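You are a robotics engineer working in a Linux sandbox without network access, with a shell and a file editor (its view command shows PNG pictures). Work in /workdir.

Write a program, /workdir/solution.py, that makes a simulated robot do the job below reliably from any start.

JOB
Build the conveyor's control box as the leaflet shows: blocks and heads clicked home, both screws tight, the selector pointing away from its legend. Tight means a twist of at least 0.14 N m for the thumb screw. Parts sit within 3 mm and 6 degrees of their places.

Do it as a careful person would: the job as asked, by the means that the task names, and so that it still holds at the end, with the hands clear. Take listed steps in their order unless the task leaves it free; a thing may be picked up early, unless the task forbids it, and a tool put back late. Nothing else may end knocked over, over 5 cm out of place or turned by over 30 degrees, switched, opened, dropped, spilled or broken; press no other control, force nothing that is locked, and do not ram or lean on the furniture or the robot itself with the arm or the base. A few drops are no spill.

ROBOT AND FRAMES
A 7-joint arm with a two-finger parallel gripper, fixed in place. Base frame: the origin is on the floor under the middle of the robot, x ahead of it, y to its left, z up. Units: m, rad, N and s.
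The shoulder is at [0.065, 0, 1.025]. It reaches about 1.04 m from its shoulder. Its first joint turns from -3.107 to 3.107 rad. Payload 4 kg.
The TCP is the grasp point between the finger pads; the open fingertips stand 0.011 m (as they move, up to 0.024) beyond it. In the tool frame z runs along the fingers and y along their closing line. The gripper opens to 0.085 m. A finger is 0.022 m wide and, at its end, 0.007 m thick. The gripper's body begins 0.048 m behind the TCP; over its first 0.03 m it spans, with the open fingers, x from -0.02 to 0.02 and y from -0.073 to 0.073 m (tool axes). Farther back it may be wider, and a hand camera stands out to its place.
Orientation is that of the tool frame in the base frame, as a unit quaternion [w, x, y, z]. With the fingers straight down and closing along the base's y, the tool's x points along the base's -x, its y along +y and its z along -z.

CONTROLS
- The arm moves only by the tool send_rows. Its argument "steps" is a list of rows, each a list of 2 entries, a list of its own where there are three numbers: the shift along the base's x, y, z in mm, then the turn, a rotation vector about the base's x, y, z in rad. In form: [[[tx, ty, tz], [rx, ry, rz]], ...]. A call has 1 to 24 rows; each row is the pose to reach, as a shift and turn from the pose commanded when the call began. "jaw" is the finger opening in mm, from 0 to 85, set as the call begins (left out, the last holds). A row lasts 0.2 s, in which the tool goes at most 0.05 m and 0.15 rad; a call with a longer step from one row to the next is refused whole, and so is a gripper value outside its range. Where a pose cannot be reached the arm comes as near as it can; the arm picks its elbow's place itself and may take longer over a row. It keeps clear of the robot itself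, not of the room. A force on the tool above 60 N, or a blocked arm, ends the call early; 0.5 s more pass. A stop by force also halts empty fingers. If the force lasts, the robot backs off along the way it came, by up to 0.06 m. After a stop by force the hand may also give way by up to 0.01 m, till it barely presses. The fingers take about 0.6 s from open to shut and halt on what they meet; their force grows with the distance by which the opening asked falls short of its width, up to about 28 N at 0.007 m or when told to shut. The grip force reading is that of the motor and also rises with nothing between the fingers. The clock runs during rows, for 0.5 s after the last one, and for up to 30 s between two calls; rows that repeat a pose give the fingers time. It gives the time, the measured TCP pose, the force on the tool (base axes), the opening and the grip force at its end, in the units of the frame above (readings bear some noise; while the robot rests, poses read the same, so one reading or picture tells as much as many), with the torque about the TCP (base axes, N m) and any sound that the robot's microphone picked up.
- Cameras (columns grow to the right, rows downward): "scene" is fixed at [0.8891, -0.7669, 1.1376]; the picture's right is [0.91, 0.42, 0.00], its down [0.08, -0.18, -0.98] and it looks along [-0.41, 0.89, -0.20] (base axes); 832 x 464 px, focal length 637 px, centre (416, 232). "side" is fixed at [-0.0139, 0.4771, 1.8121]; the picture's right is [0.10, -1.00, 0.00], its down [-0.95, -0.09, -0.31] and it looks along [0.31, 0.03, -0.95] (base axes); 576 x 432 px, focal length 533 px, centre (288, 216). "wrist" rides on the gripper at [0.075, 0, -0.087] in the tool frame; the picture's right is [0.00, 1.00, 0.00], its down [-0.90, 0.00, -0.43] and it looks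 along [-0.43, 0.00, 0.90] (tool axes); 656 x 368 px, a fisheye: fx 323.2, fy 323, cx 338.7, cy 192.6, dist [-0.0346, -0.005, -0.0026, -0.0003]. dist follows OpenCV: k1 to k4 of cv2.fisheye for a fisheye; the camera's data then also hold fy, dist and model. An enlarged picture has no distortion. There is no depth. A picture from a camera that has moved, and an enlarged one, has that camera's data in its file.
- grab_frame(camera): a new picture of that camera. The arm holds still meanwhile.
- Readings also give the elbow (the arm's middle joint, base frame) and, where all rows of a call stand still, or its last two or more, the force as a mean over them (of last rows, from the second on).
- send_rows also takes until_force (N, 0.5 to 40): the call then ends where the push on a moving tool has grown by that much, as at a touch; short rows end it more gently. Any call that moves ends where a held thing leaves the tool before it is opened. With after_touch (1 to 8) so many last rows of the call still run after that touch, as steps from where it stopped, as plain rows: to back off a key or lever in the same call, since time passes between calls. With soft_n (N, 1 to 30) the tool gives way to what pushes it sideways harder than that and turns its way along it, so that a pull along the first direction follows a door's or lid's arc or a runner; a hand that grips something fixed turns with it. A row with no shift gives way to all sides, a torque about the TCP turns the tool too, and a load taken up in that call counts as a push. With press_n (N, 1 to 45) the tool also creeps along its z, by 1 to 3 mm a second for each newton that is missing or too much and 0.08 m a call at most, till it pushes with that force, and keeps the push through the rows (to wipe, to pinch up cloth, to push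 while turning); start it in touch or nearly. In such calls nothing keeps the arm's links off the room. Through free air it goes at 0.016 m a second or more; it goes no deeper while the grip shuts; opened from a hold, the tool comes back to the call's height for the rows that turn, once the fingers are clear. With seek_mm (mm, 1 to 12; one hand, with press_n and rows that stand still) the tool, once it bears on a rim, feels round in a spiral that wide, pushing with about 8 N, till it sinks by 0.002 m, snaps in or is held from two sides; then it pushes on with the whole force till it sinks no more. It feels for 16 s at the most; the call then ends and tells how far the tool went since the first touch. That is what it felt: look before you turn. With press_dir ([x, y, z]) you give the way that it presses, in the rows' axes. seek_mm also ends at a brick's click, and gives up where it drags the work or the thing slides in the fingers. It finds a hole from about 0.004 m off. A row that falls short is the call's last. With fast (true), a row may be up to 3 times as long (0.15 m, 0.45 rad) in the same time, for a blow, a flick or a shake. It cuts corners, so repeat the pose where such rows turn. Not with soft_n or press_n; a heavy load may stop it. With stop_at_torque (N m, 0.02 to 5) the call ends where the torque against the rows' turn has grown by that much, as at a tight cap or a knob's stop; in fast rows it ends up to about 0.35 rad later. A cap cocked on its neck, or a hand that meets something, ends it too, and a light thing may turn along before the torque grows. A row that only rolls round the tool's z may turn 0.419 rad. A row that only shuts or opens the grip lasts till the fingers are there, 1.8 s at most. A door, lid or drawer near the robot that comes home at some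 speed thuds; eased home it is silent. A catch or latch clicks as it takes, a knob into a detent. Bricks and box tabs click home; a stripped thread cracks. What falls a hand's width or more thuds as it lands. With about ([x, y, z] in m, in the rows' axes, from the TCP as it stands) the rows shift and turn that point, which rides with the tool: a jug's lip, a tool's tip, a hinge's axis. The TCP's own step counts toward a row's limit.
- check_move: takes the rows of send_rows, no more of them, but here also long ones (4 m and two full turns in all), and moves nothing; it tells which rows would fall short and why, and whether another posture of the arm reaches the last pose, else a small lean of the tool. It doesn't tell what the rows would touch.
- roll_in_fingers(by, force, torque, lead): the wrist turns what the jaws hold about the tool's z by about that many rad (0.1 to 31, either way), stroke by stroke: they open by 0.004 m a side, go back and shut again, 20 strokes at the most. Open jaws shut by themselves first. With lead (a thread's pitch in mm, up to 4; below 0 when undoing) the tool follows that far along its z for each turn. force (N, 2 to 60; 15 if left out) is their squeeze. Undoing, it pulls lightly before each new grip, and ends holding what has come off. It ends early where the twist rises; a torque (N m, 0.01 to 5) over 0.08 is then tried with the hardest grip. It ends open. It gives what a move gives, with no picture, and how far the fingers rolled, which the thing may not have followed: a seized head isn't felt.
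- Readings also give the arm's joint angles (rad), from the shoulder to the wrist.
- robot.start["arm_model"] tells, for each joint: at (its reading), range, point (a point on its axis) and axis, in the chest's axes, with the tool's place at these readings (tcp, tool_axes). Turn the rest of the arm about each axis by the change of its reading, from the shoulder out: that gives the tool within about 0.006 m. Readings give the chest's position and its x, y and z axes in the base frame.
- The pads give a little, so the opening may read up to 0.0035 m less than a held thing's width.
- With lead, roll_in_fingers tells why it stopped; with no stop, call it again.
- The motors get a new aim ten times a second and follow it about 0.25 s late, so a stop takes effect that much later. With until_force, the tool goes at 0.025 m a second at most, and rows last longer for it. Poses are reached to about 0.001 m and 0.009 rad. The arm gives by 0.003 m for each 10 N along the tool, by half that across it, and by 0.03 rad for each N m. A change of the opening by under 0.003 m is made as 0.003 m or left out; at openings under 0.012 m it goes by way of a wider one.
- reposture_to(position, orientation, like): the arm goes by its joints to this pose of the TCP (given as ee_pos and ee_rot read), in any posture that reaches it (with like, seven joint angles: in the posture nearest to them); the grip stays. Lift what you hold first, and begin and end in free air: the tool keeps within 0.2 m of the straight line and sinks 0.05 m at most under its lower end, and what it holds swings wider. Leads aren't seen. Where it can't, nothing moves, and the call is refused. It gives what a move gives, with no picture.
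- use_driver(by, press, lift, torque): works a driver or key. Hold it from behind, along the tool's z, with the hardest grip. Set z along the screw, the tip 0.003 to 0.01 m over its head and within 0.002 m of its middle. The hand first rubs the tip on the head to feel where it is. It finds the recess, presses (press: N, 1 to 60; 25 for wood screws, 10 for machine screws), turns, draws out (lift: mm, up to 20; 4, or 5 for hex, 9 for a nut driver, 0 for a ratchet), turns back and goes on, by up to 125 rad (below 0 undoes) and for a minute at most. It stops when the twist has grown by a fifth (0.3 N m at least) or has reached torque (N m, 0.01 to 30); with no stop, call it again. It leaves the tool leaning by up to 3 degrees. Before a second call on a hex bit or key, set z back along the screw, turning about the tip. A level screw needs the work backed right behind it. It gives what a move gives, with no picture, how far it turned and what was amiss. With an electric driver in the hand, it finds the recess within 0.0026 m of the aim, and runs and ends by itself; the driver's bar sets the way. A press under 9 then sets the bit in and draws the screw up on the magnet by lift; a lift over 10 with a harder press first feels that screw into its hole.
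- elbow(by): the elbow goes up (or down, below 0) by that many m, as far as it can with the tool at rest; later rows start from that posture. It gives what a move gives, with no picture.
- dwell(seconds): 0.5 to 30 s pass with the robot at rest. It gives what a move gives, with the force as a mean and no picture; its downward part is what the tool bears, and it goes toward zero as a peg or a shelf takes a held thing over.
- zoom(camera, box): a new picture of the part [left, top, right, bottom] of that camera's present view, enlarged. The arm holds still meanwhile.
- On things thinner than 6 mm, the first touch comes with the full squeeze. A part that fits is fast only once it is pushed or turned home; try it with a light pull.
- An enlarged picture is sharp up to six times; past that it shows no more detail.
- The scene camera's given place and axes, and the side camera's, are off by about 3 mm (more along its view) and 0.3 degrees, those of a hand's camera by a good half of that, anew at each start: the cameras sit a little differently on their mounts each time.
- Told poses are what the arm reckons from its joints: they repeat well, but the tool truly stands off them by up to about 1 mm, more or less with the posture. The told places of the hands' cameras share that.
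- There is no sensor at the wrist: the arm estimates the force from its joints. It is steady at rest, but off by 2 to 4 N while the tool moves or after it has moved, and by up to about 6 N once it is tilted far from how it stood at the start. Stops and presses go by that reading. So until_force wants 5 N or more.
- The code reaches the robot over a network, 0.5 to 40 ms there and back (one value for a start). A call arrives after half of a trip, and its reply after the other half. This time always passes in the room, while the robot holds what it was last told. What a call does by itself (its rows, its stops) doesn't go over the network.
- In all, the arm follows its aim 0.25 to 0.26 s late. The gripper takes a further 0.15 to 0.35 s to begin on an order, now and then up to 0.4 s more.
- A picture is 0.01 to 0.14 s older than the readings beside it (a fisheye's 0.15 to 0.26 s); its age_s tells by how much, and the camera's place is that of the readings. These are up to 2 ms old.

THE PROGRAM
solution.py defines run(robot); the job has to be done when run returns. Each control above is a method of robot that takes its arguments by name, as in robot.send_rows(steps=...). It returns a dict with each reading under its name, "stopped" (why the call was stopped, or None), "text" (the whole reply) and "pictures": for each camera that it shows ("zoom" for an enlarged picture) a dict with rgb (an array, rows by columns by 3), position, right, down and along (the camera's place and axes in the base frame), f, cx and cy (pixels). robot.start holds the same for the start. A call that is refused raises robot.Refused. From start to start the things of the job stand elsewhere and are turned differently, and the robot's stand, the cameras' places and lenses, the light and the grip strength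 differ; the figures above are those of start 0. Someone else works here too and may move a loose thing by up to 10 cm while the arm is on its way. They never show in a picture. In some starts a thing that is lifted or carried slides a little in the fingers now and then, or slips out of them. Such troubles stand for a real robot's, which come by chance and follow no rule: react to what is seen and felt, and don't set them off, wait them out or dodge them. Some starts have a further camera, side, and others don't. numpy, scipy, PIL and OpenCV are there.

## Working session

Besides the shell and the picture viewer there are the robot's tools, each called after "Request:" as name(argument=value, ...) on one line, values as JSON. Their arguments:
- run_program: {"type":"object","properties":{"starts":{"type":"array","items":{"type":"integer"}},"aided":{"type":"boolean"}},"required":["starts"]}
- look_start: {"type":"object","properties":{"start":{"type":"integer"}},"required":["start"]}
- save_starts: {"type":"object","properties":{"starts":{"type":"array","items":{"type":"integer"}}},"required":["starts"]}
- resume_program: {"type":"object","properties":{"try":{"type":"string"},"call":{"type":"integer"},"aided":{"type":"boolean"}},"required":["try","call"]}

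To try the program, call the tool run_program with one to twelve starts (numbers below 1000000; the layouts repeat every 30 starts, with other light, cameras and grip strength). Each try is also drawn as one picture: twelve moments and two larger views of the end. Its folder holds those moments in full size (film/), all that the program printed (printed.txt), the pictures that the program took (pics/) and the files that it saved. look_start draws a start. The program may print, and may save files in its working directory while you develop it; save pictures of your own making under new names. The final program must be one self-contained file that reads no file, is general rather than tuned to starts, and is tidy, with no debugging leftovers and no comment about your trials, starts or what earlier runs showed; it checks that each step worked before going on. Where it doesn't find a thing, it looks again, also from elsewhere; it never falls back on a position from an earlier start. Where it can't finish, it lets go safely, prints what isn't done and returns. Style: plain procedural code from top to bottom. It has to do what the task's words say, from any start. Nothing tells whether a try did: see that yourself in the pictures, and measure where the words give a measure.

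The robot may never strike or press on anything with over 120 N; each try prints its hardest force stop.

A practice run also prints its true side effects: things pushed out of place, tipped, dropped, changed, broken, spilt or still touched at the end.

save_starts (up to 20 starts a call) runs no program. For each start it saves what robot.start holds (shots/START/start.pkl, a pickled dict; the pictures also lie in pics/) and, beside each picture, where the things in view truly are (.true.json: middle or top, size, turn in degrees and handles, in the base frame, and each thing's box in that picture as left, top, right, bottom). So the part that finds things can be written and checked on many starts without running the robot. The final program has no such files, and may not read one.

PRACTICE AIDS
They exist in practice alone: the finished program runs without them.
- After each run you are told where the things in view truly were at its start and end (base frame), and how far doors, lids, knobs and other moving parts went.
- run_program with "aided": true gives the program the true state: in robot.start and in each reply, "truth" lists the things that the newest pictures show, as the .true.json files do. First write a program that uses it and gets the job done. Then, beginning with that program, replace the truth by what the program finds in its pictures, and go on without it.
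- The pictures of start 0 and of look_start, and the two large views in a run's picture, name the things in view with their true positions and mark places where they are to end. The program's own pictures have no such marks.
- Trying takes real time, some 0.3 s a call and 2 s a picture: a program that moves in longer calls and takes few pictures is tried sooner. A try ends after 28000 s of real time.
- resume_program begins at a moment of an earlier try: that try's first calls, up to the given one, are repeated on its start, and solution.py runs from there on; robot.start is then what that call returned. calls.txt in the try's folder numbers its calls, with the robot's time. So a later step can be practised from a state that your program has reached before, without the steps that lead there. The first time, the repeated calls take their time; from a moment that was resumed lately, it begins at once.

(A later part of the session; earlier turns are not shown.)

```bash
cd /workdir; cat src/30_fit.py src/35_find.py
```

```text
# ---------------------------------------------------------------- fitting a shape's edges

def hidden(solids, T, eye, points, swell):
    """Which points lie behind the solids (swollen by so much) as seen from the eye."""
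    back = inverse(T)
    start = carry(back, points)
    way = carry(back, eye) - start
    way[np.abs(way) < 1e-9] = 1e-9
    result = np.zeros(len(points), bool)
    for solid in solids:
        half, origin = solid['half'] + swell, start - solid['middle']
        if half.min() <= 0:
            continue
        one, two = (-half - origin) / way, (half - origin) / way
        enter, leave = np.minimum(one, two).max(1), np.maximum(one, two).min(1)
        if solid['round']:
            a, b = (way[:, :2] ** 2).sum(1), (way[:, :2] * origin[:, :2]).sum(1)
            root = b ** 2 - a * ((origin[:, :2] ** 2).sum(1) - half[0] ** 2)
            width = np.sqrt(np.maximum(root, 0))
            enter, leave = np.maximum(enter, (-b - width) / a), np.minimum(leave, (-b + width) / a)
        result |= (enter < leave) & (leave > 0) & (enter < 1)
    return result


def visible_edges(kind, T, view, others):
    """Points on the shape's edges and outlines that the view shows, with the edges' directions."""
    model, eye = SHAPES[kind], view['camera'][:3, 3]
    points, directions = [model['points']], [model['directions']]
    for solid in model['solids']:
        to_eye = (carry(inverse(T), eye) - solid['middle']) * (1, 1, 0)
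        if solid['round'] and solid['sharp'] and length(to_eye) > 1.5 * solid['half'][0]:
            for side in (-1, 1):
                angle = side * np.arccos(solid['half'][0] / length(to_eye))
                spot = solid['middle'] + turn(Z * angle) @ unit(to_eye) * solid['half'][0]
                line = along_line(spot + np.outer((-1, 1), Z) * solid['half'][2], model['spacing'])
                points.append(line[0])
                directions.append(line[1])
    points, directions = carry(T, np.vstack(points)), np.vstack(directions) @ T[:3, :3].T
    keep = in_picture(view, project(view, points), 4)
    keep &= length(np.cross(directions, unit(points - eye))) > 0.25
    points, directions = points[keep], directions[keep]
    keep = ~hidden(model['solids'], T, eye, points, -0.15 * MM)
    for solids, place in [(hand_solids(view['gap']), view['tool'])] + list(others):
        keep &= ~hidden(solids, place, eye, points, 0.1 * MM)
    return points[keep], directions[keep]


def edge_offsets(view, points, directions, reach):
    """For edge points: the way across the edge, how far that way the picture's edge lies, how
    strong it is (0 to 1) and the size of a pixel there."""
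    if 'smooth' not in view:
        level = cv2.GaussianBlur(np.sqrt(view['rgb'] * np.float32(255)), (0, 0), 1.0)
        grey = level.mean(2, keepdims=True)
        view['smooth'] = grey + 2.5 * (level - grey)
    across = unit(np.cross(directions, points - view['camera'][:3, 3]))
    pixels = project(view, points)
    step = project(view, points + across * MM) - pixels
    pixel = MM / length(step)
    slide = unit(project(view, points + directions * MM) - pixels)
    spread = np.maximum(reach / pixel, 1.2)[:, None]
    count = int(min(2.5 * spread.max(), 80)) + 2
    offsets = np.arange(-count, count + 1.0)
    line = pixels[:, None] + unit(step)[:, None] * offsets[:, None]
    profile = sum(sample(view['smooth'], line + k * slide[:, None]) for k in (-1.5, 0, 1.5)) / 3
    slope = length(profile[:, 2:] - profile[:, :-2]) / 2
    slope *= in_picture(view, line, 4)[:, 1:-1]
    before, here, after = slope[:, :-2], slope[:, 1:-1], slope[:, 2:]
    strength = here ** 2 / (here ** 2 + 3.5 ** 2) * (here >= before) * (here > after)
    liking = strength * here ** 0.5 * np.exp(-0.5 * (offsets[2:-2] / spread) ** 2)
    rows, best = np.arange(len(points)), liking.argmax(1)
    a, b, c = before[rows, best], here[rows, best], after[rows, best]
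    found = offsets[2:-2][best] + np.clip(0.5 * (c - a) / np.maximum(2 * b - a - c, 1e-6), -1, 1)
    return across, found * pixel, strength[rows, best], pixel


def edge_equations(kind, T, view, reach, others):
    """Edge points, their across directions, offsets and weights, and the share of each that fits."""
    points, directions = visible_edges(kind, T, view, others)
    if len(points) == 0:
        return points, points, np.zeros(0), np.zeros(0), np.zeros(0)
    across, offset, strength, pixel = edge_offsets(view, points, directions, reach)
    scale = np.maximum(reach, 1.2 * pixel)
    weight = strength / (1 + (offset / scale) ** 2) ** 2 / (scale + MM) ** 2
    fits = strength * np.exp(-0.5 * (offset / np.maximum(0.3 * MM, 0.8 * pixel)) ** 2)
    return points, across, offset, weight, fits


def nudged(T, twist, point):
    return shifted(turned_about(T, turn(twist[3:]), point), twist[:3])


FREE = np.array([0.03, 0.03, 0.03, 1, 1, 1])
LYING = np.array([0.03, 0.03, 0.0002, 0.002, 0.002, 1])


def fit(kind, T, views, give=FREE, reach=2 * MM, others=(), axes=np.eye(3)):
    """Moves a pose till the shape's edges lie on the pictures' edges. give is how far it may go
    along and about the axes. Returns the pose and the share of the edges that was found."""
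    model, start = SHAPES[kind], T
    basis = np.kron(np.eye(2), axes)
    stiffness = basis @ np.diag(1 / give ** 2) @ basis.T
    fits = np.zeros(0)
    for scale in np.r_[np.geomspace(reach, 0.3 * MM, 8), 0.3 * MM, 0.3 * MM]:
        middle = carry(T, model['middle'])
        gone = np.r_[middle - carry(start, model['middle']), turn_of(T[:3, :3] @ start[:3, :3].T)]
        parts = [edge_equations(kind, T, view, scale, others) for view in views]
        points, across, offset, weight, fits = (np.concatenate(part) for part in zip(*parts))
        if len(points) < 15:
            return start, 0.0
        rows = np.hstack([across, np.cross(points - middle, across)])
        normal = rows.T @ (rows * weight[:, None]) + stiffness
        twist = np.linalg.solve(normal, rows.T @ (weight * offset) - stiffness @ gone)
        if model['turns'] == 0:
            twist[3:] -= T[:3, 2] * (twist[3:] @ T[:3, 2])
        T = nudged(T, twist, middle)
    return T, float(fits.mean())


def fit_mount(base, views):
    """Fits the base's pose and the camera's error on its mount to views from several sides."""
    error = np.eye(4)
    stiffness = np.diag(1 / np.r_[0.03, 0.03, 0.03, 0.002, 0.002, 1, [0.004] * 3, [0.006] * 3] ** 2)
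    for scale in np.r_[np.geomspace(3 * MM, 0.3 * MM, 10), 0.3 * MM, 0.3 * MM]:
        normal, push = stiffness.copy(), np.zeros(12)
        push[3:5] -= swing(Z, base[:3, 2])[:2] * stiffness[3, 3]
        for view in views:
            view['camera'] = view['told'] @ error
            points, across, offset, weight, _ = edge_equations('base', base, view, scale, ())
            local, way = carry(inverse(view['camera']), points), across @ view['camera'][:3, :3]
            rows = np.hstack([across, np.cross(points - base[:3, 3], across),
                              -way, -np.cross(local, way)])
            normal += rows.T @ (rows * weight[:, None])
            push += rows.T @ (weight * offset)
        twist = np.linalg.solve(normal, push)
        base = nudged(base, twist[:6], base[:3, 3])
        error = error @ pose(turn(twist[9:]), twist[6:9])
    for view in views:
        view['camera'] = view['told'] @ error
    return base, error



# ---------------------------------------------------------------- finding things by their colours

# How much a pixel's label (column) speaks for a solid of some colour (row) in front of it.
EVIDENCE = np.array([
    # grey dark green  red  blue yellow wood metal  mat known blind
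    [1.0, 0.4, -0.3, -0.6, -0.4, -0.6, -0.3, 0, -0.8, -0.1, 0],
    [0.6, 1.2, -0.3, -0.6, -0.3, -0.6, -0.3, 0, -0.6, -0.1, 0],
    [0.1, 0.1, 1.3, -0.6, -0.6, -0.3, -0.6, 0, -1.0, -0.1, 0],
    [0.1, 0.1, -0.6, 1.3, -0.6, -0.6, 0.0, 0, -1.0, -0.1, 0],
    [0.1, 0.1, -0.6, -0.6, 1.3, -0.6, -0.6, 0, -1.0, -0.1, 0],
    [0.0, 0.0, 0.0, -0.6, -0.6, 1.3, 0.0, 0, -1.0, -0.1, 0],
    [-0.2, 0.3, -0.3, 0.0, -0.6, 0.2, 1.0, 0, -1.0, -0.1, 0],
    [0.8, 0.6, 0.0, 0.0, 0.0, 0.0, 0.0, 0, -0.1, -0.1, 0]], np.float32)
DICE = np.random.default_rng(0)


def colour_labels(rgb):
    """Each pixel's colour class, judged against the mat's colour so that the light cancels."""
    mat = teal(rgb)
    if mat.mean() > 0.1 or 'mat colour' not in state:
        state['mat colour'] = np.median(rgb[mat], 0)
    level = np.log((cv2.GaussianBlur(np.float32(rgb), (0, 0), 0.7) + 8) / (state['mat colour'] + 8))
    red, blue = level[..., 0] - level[..., 1], level[..., 2] - level[..., 1]
    hue = np.degrees(np.arctan2(blue, red - 0.33))
    vivid = np.hypot(red - 0.33, blue) > 0.17
    return np.select(
        [blue > 0.17, vivid & (np.abs(hue) < 17), vivid & (hue < 0) & (hue > -70),
         (blue < -0.2) & (hue > -105), (blue < -0.14) & (hue <= -105),
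         level.mean(2) < -1.0, red > 0.17],
        [BLUE, RED, WOOD, YELLOW, GREEN, DARK, GREY], MAT).astype(np.uint8)


def silhouette(chart, solids, T, swell):
    mask = np.zeros(chart['labels'].shape, np.uint8)
    for solid in solids:
        corners = solid['middle'] + (solid['corners'] - solid['middle']) * (1 + swell / solid['half'])
        pixels = np.clip(project(chart, carry(T, corners)), -9000, 9000)
        cv2.fillConvexPoly(mask, cv2.convexHull(np.int32(pixels * 4)), 1, shift=2)
    return mask > 0


def chart_of(view):
    """A view as colour labels on a plain pinhole picture, with the hand and the room blanked."""
    fisheye = view['dist'] is not None
    size, focal = ((800, 440), view['focal']) if fisheye else ((328, 328), view['focal'] / 2)
    chart = dict(camera=view['camera'], focal=focal, centre=np.array(size) / 2 - 0.5, dist=None)
    grid = np.stack(np.meshgrid(np.arange(size[0]), np.arange(size[1])), -1)
    local = np.dstack([(grid - chart['centre']) / focal, np.ones(size[::-1])])
    if fisheye:
        pixels = project(view, carry(view['camera'], local))
        labels = sample(colour_labels(view['rgb']), pixels, cv2.INTER_NEAREST, BLIND)
    else:
        chart['centre'] = (view['centre'] - 0.5) / 2
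        labels = colour_labels(cv2.resize(view['rgb'], size, interpolation=cv2.INTER_AREA))
    chart['labels'] = labels
    table, half = state['table']
    mat = box(MAT, around(half[0] / MM - 5), around(half[1] / MM - 5), (-1, 0))
    labels[~silhouette(chart, [mat], table, 0) & ~np.isin(labels, (GREEN, RED, YELLOW))] = BLIND
    labels[silhouette(chart, hand_solids(view['gap']), view['tool'], 2 * MM)] = BLIND
    labels[[0, -1]], labels[:, [0, -1]] = BLIND, BLIND
    return chart


def explain(charts, kind, T):
    """Marks the pixels that a thing accounts for as known."""
    solids = SHAPES[kind]['solids']
    if kind == 'leaflet':
        explain(charts, 'leaflet foot', T @ pose(SHAPES[kind]['rests'][0].T))
    for chart in charts:
        labels = chart['labels']
        for colour in {solid['colour'] for solid in solids}:
            own = [colour, DARK] + ([] if colour == WOOD else [GREY])
            mask = silhouette(chart, [s for s in solids if s['colour'] == colour], T,
                              2 * MM + 0.025 * SHAPES[kind]['radius'])
            labels[mask & (np.isin(labels, own) | ('leaflet' in kind) & (labels < MAT))] = KNOWN


def scores(kind, turns, places, charts):
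    """For many poses of a shape, the area in the charts that speaks for each, in square mm."""
    points, areas, colours = SHAPES[kind]['skin']
    points, areas = np.float32(points.T), np.float32(areas.T / MM ** 2)
    total = 0
    for chart in charts:
        eye, axes, labels = chart['camera'][:3, 3], chart['camera'][:3, :3], chart['labels']
        sight = unit(np.einsum('nij,ni->nj', turns, eye - places) - SHAPES[kind]['middle'])
        local = np.float32(axes.T @ turns) @ points + np.float32((places - eye) @ axes)[..., None]
        depth = np.maximum(local[:, 2], np.float32(0.01))
        u, v = (np.clip(local[:, i] / depth * np.float32(chart['focal'][i])
                        + np.float32(chart['centre'][i] + 0.5), 0, labels.shape[1 - i] - 1
                        ).astype(np.int32) for i in (0, 1))
        shown = np.maximum(np.float32(sight) @ areas, 0)
        nearness = ((eye[2] - state['z']) / (eye[2] - places[:, 2] - turns[:, 2] @ SHAPES[kind]['middle'])) ** 2
        total = total + (shown * EVIDENCE[colours, labels[v, u]]).sum(1) * nearness
    return total / len(charts)


def lowered(kind, turns, middles, lifts):
    """Origins of a shape at these turns, over these places, with its lowest point at these heights."""
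    model = SHAPES[kind]
    places = middles - turns @ model['middle']
    places[:, 2] = state['z'] + lifts - (turns[:, 2] @ model['corners'].T).min(1)
    return places


def evolve(kind, turns, middles, lifts, charts, loose):
    """Breeds the best pose from first guesses; only loose ones may tilt and leave the table."""
    radius = SHAPES[kind]['radius']
    for scale in np.r_[np.geomspace(1, 0.07, 14 if loose else 8), 0]:
        places = lowered(kind, turns, middles, lifts)
        values = scores(kind, turns, places, charts) * (1 - lifts / 1.5)
        best = np.argsort(-values)[:20]
        if scale == 0:
            return pose(turns[best[0]], places[best[0]]), values[best[0]]
        pick = np.tile(best, 12 if loose else 6)
        noise = DICE.normal(size=(len(pick), 6)) * scale * DICE.uniform(0.3, 1, (len(pick), 1))
        noise[:20] = 0
        spin = noise[:, 3:] * (0.35 * loose, 0.35 * loose, 0.35)
        spin[-20:, 2] += DICE.integers(1, 4, 20) * np.pi / 2
        turns = Rotation.from_rotvec(spin).as_matrix() @ turns[pick]
        middles = middles[pick] + noise[:, :3] * 0.2 * radius
        lifts = np.maximum(lifts[pick] + noise[:, 2] * 0.2 * radius * loose, 0)


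def search(kind, chart, pixel, charts, loose):
    """Poses that explain the blob at a pixel as a thing of this kind, each with its score: one
    for each way it can rest on the table and, if loose, as many that lean or lie on something."""
    model, results, count = SHAPES[kind], [], 400
    eye, sight = chart['camera'][:3, 3], ray(chart, pixel)
    for free in (False, True)[:1 + loose]:
        for rest in model['rests']:
            tilts = DICE.normal(size=(count, 3)) * (0.25 * free, 0.25 * free, 0)
            spins = np.outer(DICE.uniform(0, 2 * np.pi, count), Z)
            turns = (Rotation.from_rotvec(tilts) * Rotation.from_rotvec(spins)).as_matrix() @ rest
            lifts = DICE.uniform(size=count) ** 3 * 0.08 * free
            heights = lowered(kind, turns, np.zeros((count, 3)), lifts) + turns @ model['middle']
            middles = eye + np.outer((heights[:, 2] - eye[2]) / sight[2], sight)
            middles += DICE.normal(size=(count, 3)) * 0.3 * model['radius']
            T, value = evolve(kind, turns, middles, lifts, charts, free)
            value *= (0.92 if free else 1) * (1 if T[2, 2] > 0.7 else 0.88)
            results.append(dict(kind=kind, T=T, score=value))
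    return results


def blobs(chart):
    """The unexplained patches of a chart: area in square mm, colour, middle pixel and mask."""
    labels = np.where(chart['labels'] == DARK, GREY, chart['labels'])
    for colour in (GREY, GREEN, RED, BLUE, YELLOW, WOOD):
        mask = cv2.morphologyEx(np.uint8(labels == colour), cv2.MORPH_OPEN, np.ones((3, 3), np.uint8))
        _, index, boxes, middles = cv2.connectedComponentsWithStats(mask)
        for i in np.flatnonzero(boxes[1:, 4] > 20) + 1:
            spot, eye = at_height(chart, middles[i], state['z']), chart['camera'][:3, 3]
            slant = ray(chart, middles[i]) @ chart['camera'][:3, 2]
            area = boxes[i, 4] * (length(spot - eye) / chart['focal'][0] / MM) ** 2 * slant ** 3
            if area > 70:
                yield area, colour, middles[i], (index, i)


def charts_showing(charts, point, most):
    def worth(chart):
        u, v = np.int32(np.clip(project(chart, point + CUBE * 0.012), 0,
                                np.array(chart['labels'].shape[::-1]) - 1)).T
        return (chart['labels'][v, u] != BLIND).mean() / length(chart['camera'][:3, 3] - point)
    return sorted((chart for chart in charts if worth(chart) > 0), key=worth)[::-1][:most]


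def is_large(kind):
    return SHAPES[kind]['radius'] > 0.06


def middle_of(thing):
    return carry(thing['T'], SHAPES[thing['kind']]['middle'])


def recognise(views, known, kinds):
    """Finds things of the given kinds among what the known things leave unexplained."""
    charts, found = [chart_of(view) for view in views], []
    for thing in known:
        explain(charts, thing['kind'], thing['T'])
    for _ in range(80):
        patches = [(blob, chart) for chart in charts for blob in blobs(chart)]
        if not patches:
            break
        (area, colour, pixel, (index, i)), chart = max(patches, key=lambda patch: patch[0][0])
        spot, large = at_height(chart, pixel, state['z'] + 0.015), area > 3500
        taken = [thing for thing in known + found if is_large(thing['kind'])]
        loose = not large and any(
            distance(SHAPES[thing['kind']]['solids'], carry(inverse(thing['T']), [spot]))[0] < 0.04
            for thing in taken)
        near = charts_showing(charts, spot, 6 if large else 4) or [chart]
        results = [result for kind in kinds
                   if colour in SHAPES[kind]['colours'] and is_large(kind) == large
                   and kind not in [thing['kind'] for thing in taken]
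                   for result in search(kind, chart, pixel, near, loose)]
        best = max(results, key=lambda result: result['score'], default=None)
        if 'debug' in state: state['debug'](area, colour, spot, results)  #dev
        if best and best['score'] > max(120, 0.15 * area):
            found.append(best)
            explain(charts, best['kind'], best['T'])
        if (chart['labels'][index == i] < MAT).mean() > 0.7:
            chart['labels'][index == i] = KNOWN
    state['charts'] = charts  #dev
    return found
```

```bash
cd /workdir; cat src/40_arm.py src/45_move.py src/50_look.py
```

```text
# ---------------------------------------------------------------- the arm

STILL = [[0, 0, 0], [0, 0, 0]]


class Mishap(Exception):
    """A step went otherwise than planned and has to be begun again."""


def call(control, **arguments):
    """Uses one of the robot's controls and keeps its readings."""
    try:
        reply = getattr(state['robot'], control)(**arguments)
    except state['robot'].Refused as refusal:
        raise Mishap(f'{control} was refused: {refusal}')
    trace(control, arguments, reply)  #dev
    if 'ee_pos' in reply:
        state.update(reading=reply, aim=None)
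    state['snaps'] += any(line.startswith('heard') and 'snap' in line
                          for line in reply['text'].splitlines())
    return reply


def tool():
    w, x, y, z = state['reading']['ee_rot']
    return pose(Rotation.from_quat([x, y, z, w]).as_matrix(), state['reading']['ee_pos'])


def gap():
    return state['reading']['finger_gap']


def wrist_of(T):
    return T[:3, 3] - HAND_LENGTH * T[:3, 2]


def lean_of(T):
    return swing(-Z, T[:3, 2])


def roll_of(T):
    """The last joint's angle, roughly; it is zero with the camera facing away from the robot."""
    level = turn(-lean_of(T)) @ T[:3, 0]
    return wrap(np.arctan2(level[1], level[0]) - bearing(wrist_of(T)))


def tool_pose(position, lean, roll):
    wrist = position + HAND_LENGTH * turn(lean) @ Z
    return pose(turn(lean) @ turn(Z * (bearing(wrist) + roll + np.pi)) @ DOWN, position)


def posture(T):
    """Joint angles for a tool pose with the elbow above the line from shoulder to wrist."""
    arm = wrist_of(T) - SHOULDER
    span = min(length(arm), UPPER_ARM + FOREARM - 1e-4)
    bend = np.arccos((span ** 2 - UPPER_ARM ** 2 - FOREARM ** 2) / (2 * UPPER_ARM * FOREARM))
    lift = angle_between(Z, arm) - np.arcsin(FOREARM * np.sin(bend) / span)
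    heading = bearing(wrist_of(T))
    local = (turn(Z * heading) @ turn(Y * (lift + bend))).T @ T[:3, 2]
    side = 1 if local[0] >= 0 else -1
    spin = np.arctan2(side * local[1], side * local[0])
    nod = side * angle_between(Z, local)
    hand = (turn(Z * heading) @ turn(Y * (lift + bend)) @ turn(Z * spin) @ turn(Y * nod)).T
    last = hand @ T[:3, 0]
    return np.array([heading, lift, 0, bend, -spin, nod, np.arctan2(last[1], -last[0])])


def reachable(T, span=0.722):
    arm = wrist_of(T) - SHOULDER
    return (0.27 < length(arm) < span and span_of(wrist_of(T)) > 0.14 and abs(roll_of(T)) < 2.95
            and abs(posture(T)[5]) < 1.97)


def drawn_in(T, span=0.722):
    """The pose moved level toward the robot as far as it takes to come within reach."""
    wrist = wrist_of(T)
    most = np.sqrt(max(span ** 2 - (wrist[2] - SHOULDER[2]) ** 2, 0.01))
    return shifted(T, -outward(wrist) * max(0, span_of(wrist) - most))


def follow(path, rest=0, **options):
    """Sends poses as rows, with some rows at rest at the end; returns the last reply. The rows
    count from between the last aim and the measured pose, which takes out half of its error."""
    path = list(path) + [path[-1]] * rest
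    origin = tool() if state['aim'] is None else straight(state['aim'], tool())(0.5)
    for first in range(0, len(path), 24):
        rows = [[((T[:3, 3] - origin[:3, 3]) / MM).tolist(),
                 turn_of(T[:3, :3] @ origin[:3, :3].T).tolist()] for T in path[first:first + 24]]
        reply = call('send_rows', steps=rows, **options)
        if reply['stopped']:
            return reply
        origin = path[first:first + 24][-1]
    if (apart(origin, tool()) < (2 * MM, 0.02)).all():
        state['aim'] = origin
    return reply


def paced(curve, step=0.04, angle=0.13):
    """Poses along curve(0..1), one for each row, with a gentle start and end."""
    fine = np.linspace(0, 1, 25)
    poses = [curve(s) for s in fine]
    cost = [max(length(b[:3, 3] - a[:3, 3]) / step,
                length(turn_of(b[:3, :3] @ a[:3, :3].T)) / angle, 1e-6)
            for a, b in zip(poses, poses[1:])]
    run = np.r_[0, np.cumsum(cost)]
    rows = np.ones(int(np.ceil(run[-1] + (run[-1] > 0.5))))
    rows[[0, -1]] = 0.5
    return [curve(s) for s in np.interp(np.cumsum(rows) / rows.sum() * run[-1], run, fine)]


def straight(a, b):
    rotation = turn_of(b[:3, :3] @ a[:3, :3].T)
    return lambda s: pose(turn(rotation * s) @ a[:3, :3], a[:3, 3] + s * (b[:3, 3] - a[:3, 3]))


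def sweep(a, b):
    """A line between two poses that skirts the robot and keeps the last joint inside its range."""
    rolls = np.array([roll_of(a), roll_of(b)])
    if abs(rolls[0]) > 2.6 and rolls[0] * state['reading']['joint angles'][6] < 0:
        rolls[0] -= 2 * np.pi * np.sign(rolls[0])
    leans = lean_of(a), lean_of(b)
    least = min(span_of(a[:3, 3]), span_of(b[:3, 3]), 0.4)

    def curve(s):
        point = a[:3, 3] + s * (b[:3, 3] - a[:3, 3])
        return tool_pose(point + outward(point) * max(0, least - span_of(point)),
                         leans[0] + s * (leans[1] - leans[0]), rolls[0] + s * (rolls[1] - rolls[0]))
    return curve


def apart(a, b):
    """The distance and the angle between two poses."""
    return np.array([length(a[:3, 3] - b[:3, 3]), length(turn_of(a[:3, :3] @ b[:3, :3].T))])


def move(path, rest=1, **options):
    """Follows poses through free air."""
    reply = follow(path, rest, **options)
    if reply['stopped']:
        raise Mishap(reply['stopped'])


def settle(T, tolerance=0.45 * MM):
    """Goes the short way to a pose, and again till the readings agree with it."""
    for _ in range(4):
        if (apart(tool(), T) < (tolerance, 0.008)).all():
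            break
        move(paced(straight(tool(), T), 0.02, 0.08))


def rise(height):
    """Goes straight up, as far as the arm reaches, till the TCP is that high over the table."""
    top = drawn_in(shifted(tool(), Z * max(0, state['z'] + height - tool()[2, 3])))
    follow(paced(straight(tool(), top), 0.025), 1)


def reposture(T):
    x, y, z, w = Rotation.from_matrix(T[:3, :3]).as_quat().tolist()
    call('reposture_to', position=T[:3, 3].tolist(), orientation=[w, x, y, z],
         like=posture(T).tolist())


def aimed(eye, target, side):
    """The tool pose that has the camera at eye, the target clear of the fingers and y near side."""
    sight = unit(target - eye)
    y = unit(side - (side @ sight) * sight)
    R = np.stack([np.cross(y, sight), y, sight], 1) @ turn(Y * 0.27)
    return pose(R, eye - R @ state['mount'][:3, 3])


def hand_view(picture):
    view = view_of(picture)
    view.update(camera=view['told'] @ state['mount_error'], tool=tool(), gap=gap())
    return view


def glance():
    return hand_view(call('grab_frame', camera='wrist')['pictures']['wrist'])


def close_up(points):
    """An enlarged picture of the part of the hand camera's view that holds the points."""
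    lens = dict(state['lens'], camera=tool() @ state['mount'] @ state['mount_error'])
    pixels, size = project(lens, points), np.array(lens['rgb'].shape[1::-1])
    half = np.clip(np.ptp(pixels, axis=0).max() / 2, 60, size.min() / 2 - 1)
    middle = np.clip((pixels.min(0) + pixels.max(0)) / 2, half, size - half)
    corners = np.r_[middle - half, middle + half].astype(int).tolist()
    return hand_view(call('zoom', camera='wrist', box=corners)['pictures']['zoom'])



# ---------------------------------------------------------------- moving among the things

SPARE = 8 * MM  # The hand's body and camera keep this much more distance than its fingers.
REST_CORNERS = np.vstack([solid['corners'] for solid in HAND_REST])


def things_but(*skip):
    return [thing for thing in state['things'] if not any(thing is other for other in skip)]


def cloud_of(things):
    """Points on the surfaces of some things, but for those that are likely mere reflections."""
    return np.vstack([np.zeros((0, 3))] + [carry(thing['T'], SHAPES[thing['kind']]['cloud'])
                                           for thing in things if not thing.get('doubtful')])


def screens_of(things, point):
    """The solids and poses of the things that may stand in front of a point."""
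    return [(SHAPES[thing['kind']]['solids'], thing['T']) for thing in things
            if length(middle_of(thing) - point) < SHAPES[thing['kind']]['radius'] + 0.14]


def bottom_of(kind, T):
    return carry(T, SHAPES[kind]['corners'])[:, 2].min()


def hand_bottom(T, opening):
    """The height of the hand's lowest point."""
    corners = np.vstack([solid['corners'] for solid in hand_solids(round(opening, 3))])
    return min(carry(T, corners)[:, 2].min(), carry(T, REST_CORNERS)[:, 2].min() - SPARE)


def hand_room(T, opening, cloud):
    """The distance from the hand to the nearest of some points, up to 0.03."""
    local = carry(inverse(T), cloud)
    local = local[(length(local[:, :2]) < 0.14) & (local[:, 2] < 0.055)]
    near = local[(np.abs(local[:, 0]) < 0.05) & (local[:, 2] > -0.13)]
    return min(distance(hand_solids(round(opening, 3)), near).min(initial=0.03),
               distance(HAND_REST, local[local[:, 2] < -0.04]).min(initial=1) - SPARE)


def thing_room(kind, T, cloud):
    """The distance from a thing to the nearest of some points, up to 0.03."""
    model, local = SHAPES[kind], carry(inverse(T), cloud)
    near = local[length(local - model['middle']) < model['radius'] + 0.03]
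    return distance(model['solids'], near).min(initial=0.03)


def passes(T, opening, cloud, floor):
    """Whether the hand, and what it holds, is well clear of the things and above a height."""
    held = state['held']
    if held and (bottom_of(held['kind'], T @ held['H']) < floor
                 or thing_room(held['kind'], T @ held['H'], cloud) < 0.01):
        return False
    return hand_bottom(T, opening) > floor and hand_room(T, opening, cloud) > 0.01


def travel(goal, opening=None):
    """Goes up as far as the things on the way demand, across and down to a pose."""
    start, cloud, width = tool(), cloud_of(state['things']), max(gap(), opening or 0)
    curve, height = sweep(start, goal), state['z']
    floor = state['z'] + (0.07 if (apart(start, goal) > (0.03, 0.4)).any() else 0)

    def lifted(s):
        T = curve(s)
        return drawn_in(shifted(T, Z * max(0, height - T[2, 3])), 0.726)
    for s in np.linspace(0, 1, 2 * len(paced(curve)) + 1):
        while height < state['z'] + 0.4 and not passes(lifted(s), width, cloud, floor):
            height += 0.005
    path = []
    for leg, step in ((straight(start, lifted(0)), 0.025), (lifted, 0.04),
                      (straight(lifted(1), goal), 0.025)):
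        path += paced(leg, step) + [leg(1)]
    move(path, 0, **({} if opening is None else {'jaw': opening / MM}))
    if (apart(tool(), goal) > (0.004, 0.04)).any():
        note('travel fell short', apart(tool(), goal))  #dev
        rise(max(height - state['z'], 0.22))
        reposture(drawn_in(shifted(goal, Z * max(0, tool()[2, 3] - goal[2, 3]))))
        move(paced(straight(tool(), goal), 0.025))
    if (apart(tool(), goal) > (0.004, 0.04)).any():
        raise Mishap('the arm fell short of its goal')


# ---------------------------------------------------------------- looking

SURE, FAIR = 0.6, 0.33  # Shares of a shape's edges that a fit has to find.
UPRIGHT = np.array([0.03, 0.03, 0.002, 0.001, 0.001, 1])


def survey_poses(vary):
    """Two rows of poses that look down on the whole table, shifted at random by up to so much."""
    table, half = state['table']
    poses = []
    for depth, count, side in ((0.03, 5, 1), (0.33, 6, -1)):
        for y in np.linspace(-side, side, count) * (half[1] - 0.13):
            eye = carry(table, DICE.uniform(-vary, vary, 3) + (depth - half[0], y, 0.4))
            eyes = [eye + outward(eye) * shift for shift in sorted(np.arange(-0.4, 0.4, 0.01), key=abs)]
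            poses += islice(filter(reachable, (aimed(e, e - Z, table[:3, 0]) for e in eyes)), 1)
    return min(poses, poses[::-1], key=lambda order: apart(order[0], tool())[0])


def flipped(T):
    return T @ pose(turn(Z * np.pi))


def survey():
    """Looks over the whole table and lists anew all that lies on it."""
    views, first = [], not state['things']
    poses = survey_poses(0 if first else 0.05)
    if first:
        rise(poses[0][2, 3] - state['z'])
        reposture(poses[0])
    for T in poses:
        travel(T, 0.085)
        views.append(glance())
    if first:
        state['table'] = find_table(views)
    keep('survey', views)  #dev
    things = recognise(views, [], [kind for kind in SHAPES if state['left'].get(kind, 1)])
    for thing in things:
        better = sum(other['kind'] == thing['kind'] and other['score'] > thing['score'] for other in things)
        thing['doubtful'] = thing['score'] < 300 and better >= state['left'].get(thing['kind'], 1)
    note('survey', [(t['kind'], desc(t['T']), int(t['score'])) for t in things])  #dev
    base = next((thing for thing in things if thing['kind'] == 'base'), state['base'])
    if not base:
        raise Mishap('the base is not to be seen')
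    if state['base'] and base['T'][:3, 0] @ state['base']['T'][:3, 0] < 0:
        base['T'] = flipped(base['T'])
    state.update(base=base, things=[base] + [thing for thing in things if thing is not base])


def viewpoints(thing, reach, rolls):
    """Tool poses that look at a thing from that far: cost, direction to the camera and pose."""
    model, target = SHAPES[thing['kind']], middle_of(thing)
    cloud, screens = cloud_of(state['things']), screens_of(things_but(thing), target)
    marks = carry(thing['T'], model['points'][::len(model['points']) // 30])
    for tilt in (0.3, 0.55, 0.8):
        for heading in bearing(target) + np.arange(8) * np.pi / 4:
            way = turn(Z * heading) @ turn(Y * tilt) @ Z
            eye = target + reach * way
            lost = sum(hidden(solids, T, eye, marks, -MM).mean() for solids, T in screens)
            for roll in rolls:
                T = aimed(eye, target, turn(Z * (bearing(target) + roll)) @ -Y)
                if (reachable(T, 0.715) and abs(roll_of(T)) < 2.5
                        and passes(T, 0.085, cloud, state['z'] + 0.03)):
                    yield (tilt + 4 * lost + 0.7 * length(lean_of(T))
                           + 0.15 * abs(roll_of(T) - roll_of(tool()))), way, T


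def stereo(thing, reach=None, rolls=(-1.4, 0, 1.4), vary=0.0):
    """Two enlarged pictures of a thing from different sides."""
    model = SHAPES[thing['kind']]
    reach = reach or (0.27 if is_large(thing['kind']) else 0.2)
    options = [(cost + vary * DICE.uniform(), way, T) for cost, way, T in viewpoints(thing, reach, rolls)]
    options = sorted(options, key=lambda option: option[0])[:40]
    pairs = [(a[0] + b[0] + 6 * max(0, 0.58 - angle_between(a[1], b[1]))
              + 0.2 * abs(roll_of(a[2]) - roll_of(b[2])), a[2], b[2])
             for i, a in enumerate(options) for b in options[:i]]
    views = []
    for T in sorted(min(pairs, key=lambda pair: pair[0])[1:] if pairs else [],
                    key=lambda T: length((T - tool())[:3, 3])):
        travel(T, 0.085)
        views.append(close_up(np.vstack([carry(thing['T'], model['corners']),
                                         middle_of(thing) + CUBE * (0.036, 0.036, 0)])))
    return views


def levelled(kind, T):
    middle = carry(T, SHAPES[kind]['middle'])
    return turned_about(T, turn(swing(T[:3, 2], Z)), middle)


def brightness(views, points):
    return np.mean([sample(view['rgb'], project(view, points[None])).mean() for view in views])


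def colour_score(kind, T, charts):
    return scores(kind, T[None, :3, :3], T[None, :3, 3], charts)[0]


def facing(kind, T, views):
    """A pose or the same turned end for end, whichever suits the colours in the pictures."""
    charts = [chart_of(view) for view in views]
    note('facing', kind, [int(colour_score(kind, one, charts)) for one in (T, flipped(T))])  #dev
    return max(T, flipped(T), key=lambda one: colour_score(kind, one, charts))


def refined(guess, views, screens):
    """A guess fitted to the pictures' edges; a thing that is nearly upright is taken as that."""
    kind = guess['kind']
    T, share = fit(kind, guess['T'], views, FREE * (1, 1, 1, 0.1, 0.1, 1), 3 * MM, screens)
    if angle_between(T[:3, 2], Z) < (0.015 if is_large(kind) else 0.09):
        level, level_share = fit(kind, levelled(kind, T), views, UPRIGHT, MM, screens)
        if level_share > share - 0.03:
            T, share = level, level_share
    if kind == 'selector head':
        line = np.outer(np.linspace(5, 13, 9), Y * MM) + Z * 41.7 * MM
        if brightness(views, carry(flipped(T), line)) > brightness(views, carry(T, line)):
            T, share = fit(kind, flipped(T), views, FREE / 30, MM, screens)
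    return dict(guess, T=T, share=share, doubtful=False)


def variants(thing):
    """Poses that a thing's rough pose may be mistaken for."""
    kind, T = thing['kind'], thing['T']
    if is_large(kind):
        return [T @ pose(p=X * shift * MM) for shift in (0, -5, 5, -11, 11)]
    count = 4 if kind.endswith('plate') else 6 if kind == 'selector head' else 1
    step = np.pi / 2 if count == 4 else np.pi / 6
    return [turned_about(T, turn(T[:3, 2] * k * step), middle_of(thing)) for k in range(count)]


def identify(thing, views):
    """What the pictures show at a thing's place: the thing itself, refined, or a better guess."""
    kind, spot, others = thing['kind'], middle_of(thing), things_but(thing)
    screens = screens_of([other for other in others if is_large(other['kind'])], spot)
    results = [refined(dict(thing, T=T), views, screens) for T in variants(thing)]
    best = max(results, key=lambda result: result['share'])
    note('identify', kind, desc(best['T']), round(best['share'], 2))  #dev
    if kind == 'cover':
        best['T'] = facing(kind, best['T'], views)
    if best['share'] > SURE or is_large(kind):
        return best
    charts = [chart_of(view) for view in views]
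    for other in others:
        explain(charts, other['kind'], other['T'])
    patches = [(length(project(chart, spot) - blob[2]) / chart['focal'][0] - np.sqrt(blob[0]) / 200, blob, chart)
               for chart in charts for blob in blobs(chart)]
    if patches:
        _, (_, colour, pixel, _), chart = min(patches, key=lambda patch: patch[0])
        guesses = [guess for other in SHAPES if colour in SHAPES[other]['colours']
                   and not is_large(other) and state['left'][other]
                   for guess in search(other, chart, pixel, charts, True)]
        guesses.sort(key=lambda guess: -guess['score'])
        results += [refined(guess, views, screens) for guess in guesses[:8]]
    for result in results:
        result['score'] = colour_score(result['kind'], result['T'], charts)
    most = max(1, max(result['score'] for result in results))
    results.sort(key=lambda result: -result['share'] - 0.7 * result['score'] / most)
    note('   searched', [(r['kind'], desc(r['T']), round(r['share'], 2), int(r['score'])) for r in results[:4]])  #dev
    return results[0]


def inspect(thing, vary=0.0):
    """Looks closely at a thing and brings its entry up to date; returns the pictures."""
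    for _ in range(3):
        views, before = stereo(thing, vary=vary), middle_of(thing)
        keep('inspect', (views, thing, things_but(thing)))  #dev
        result = identify(thing, views) if views else dict(share=0)
        if result['share'] < FAIR:
            break
        thing.update(result)
        if length(middle_of(thing) - before) < 0.02:
            return views
    if thing is not state['base']:
        state['things'] = things_but(thing)
    raise Mishap(f"the {thing['kind']} is not where it was")


def calibrate():
    """Measures the table's height and the camera's seat on the hand, by looking at the base."""
    base = state['base']
    views = [view for roll, reach in ((-2.1, 0.3), (-0.7, 0.19), (0.7, 0.3), (2.1, 0.19))
             for view in stereo(base, reach, [roll])]
    keep('calibrate', (views, base))  #dev
    fits = [fit('base', T, views, UPRIGHT * (1, 1, 5, 1, 1, 1), 5 * MM) for T in variants(base)[:3]]
    T, error = fit_mount(facing('base', max(fits, key=lambda result: result[1])[0], views), views)
    T, share = fit('base', levelled('base', T), views, UPRIGHT, 0.5 * MM)
    note('calibrated', desc(T), round(share, 2), error[:3, 3] * 1000, turn_of(error[:3, :3]) * 1000)  #dev
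    if share < FAIR:
        raise Mishap('the base is not where it was')
    for thing in things_but(base):
        thing['T'] = shifted(thing['T'], Z * (T[2, 3] - state['z']))
    base['T'] = T
    state.update(mount_error=error, z=T[2, 3])
```

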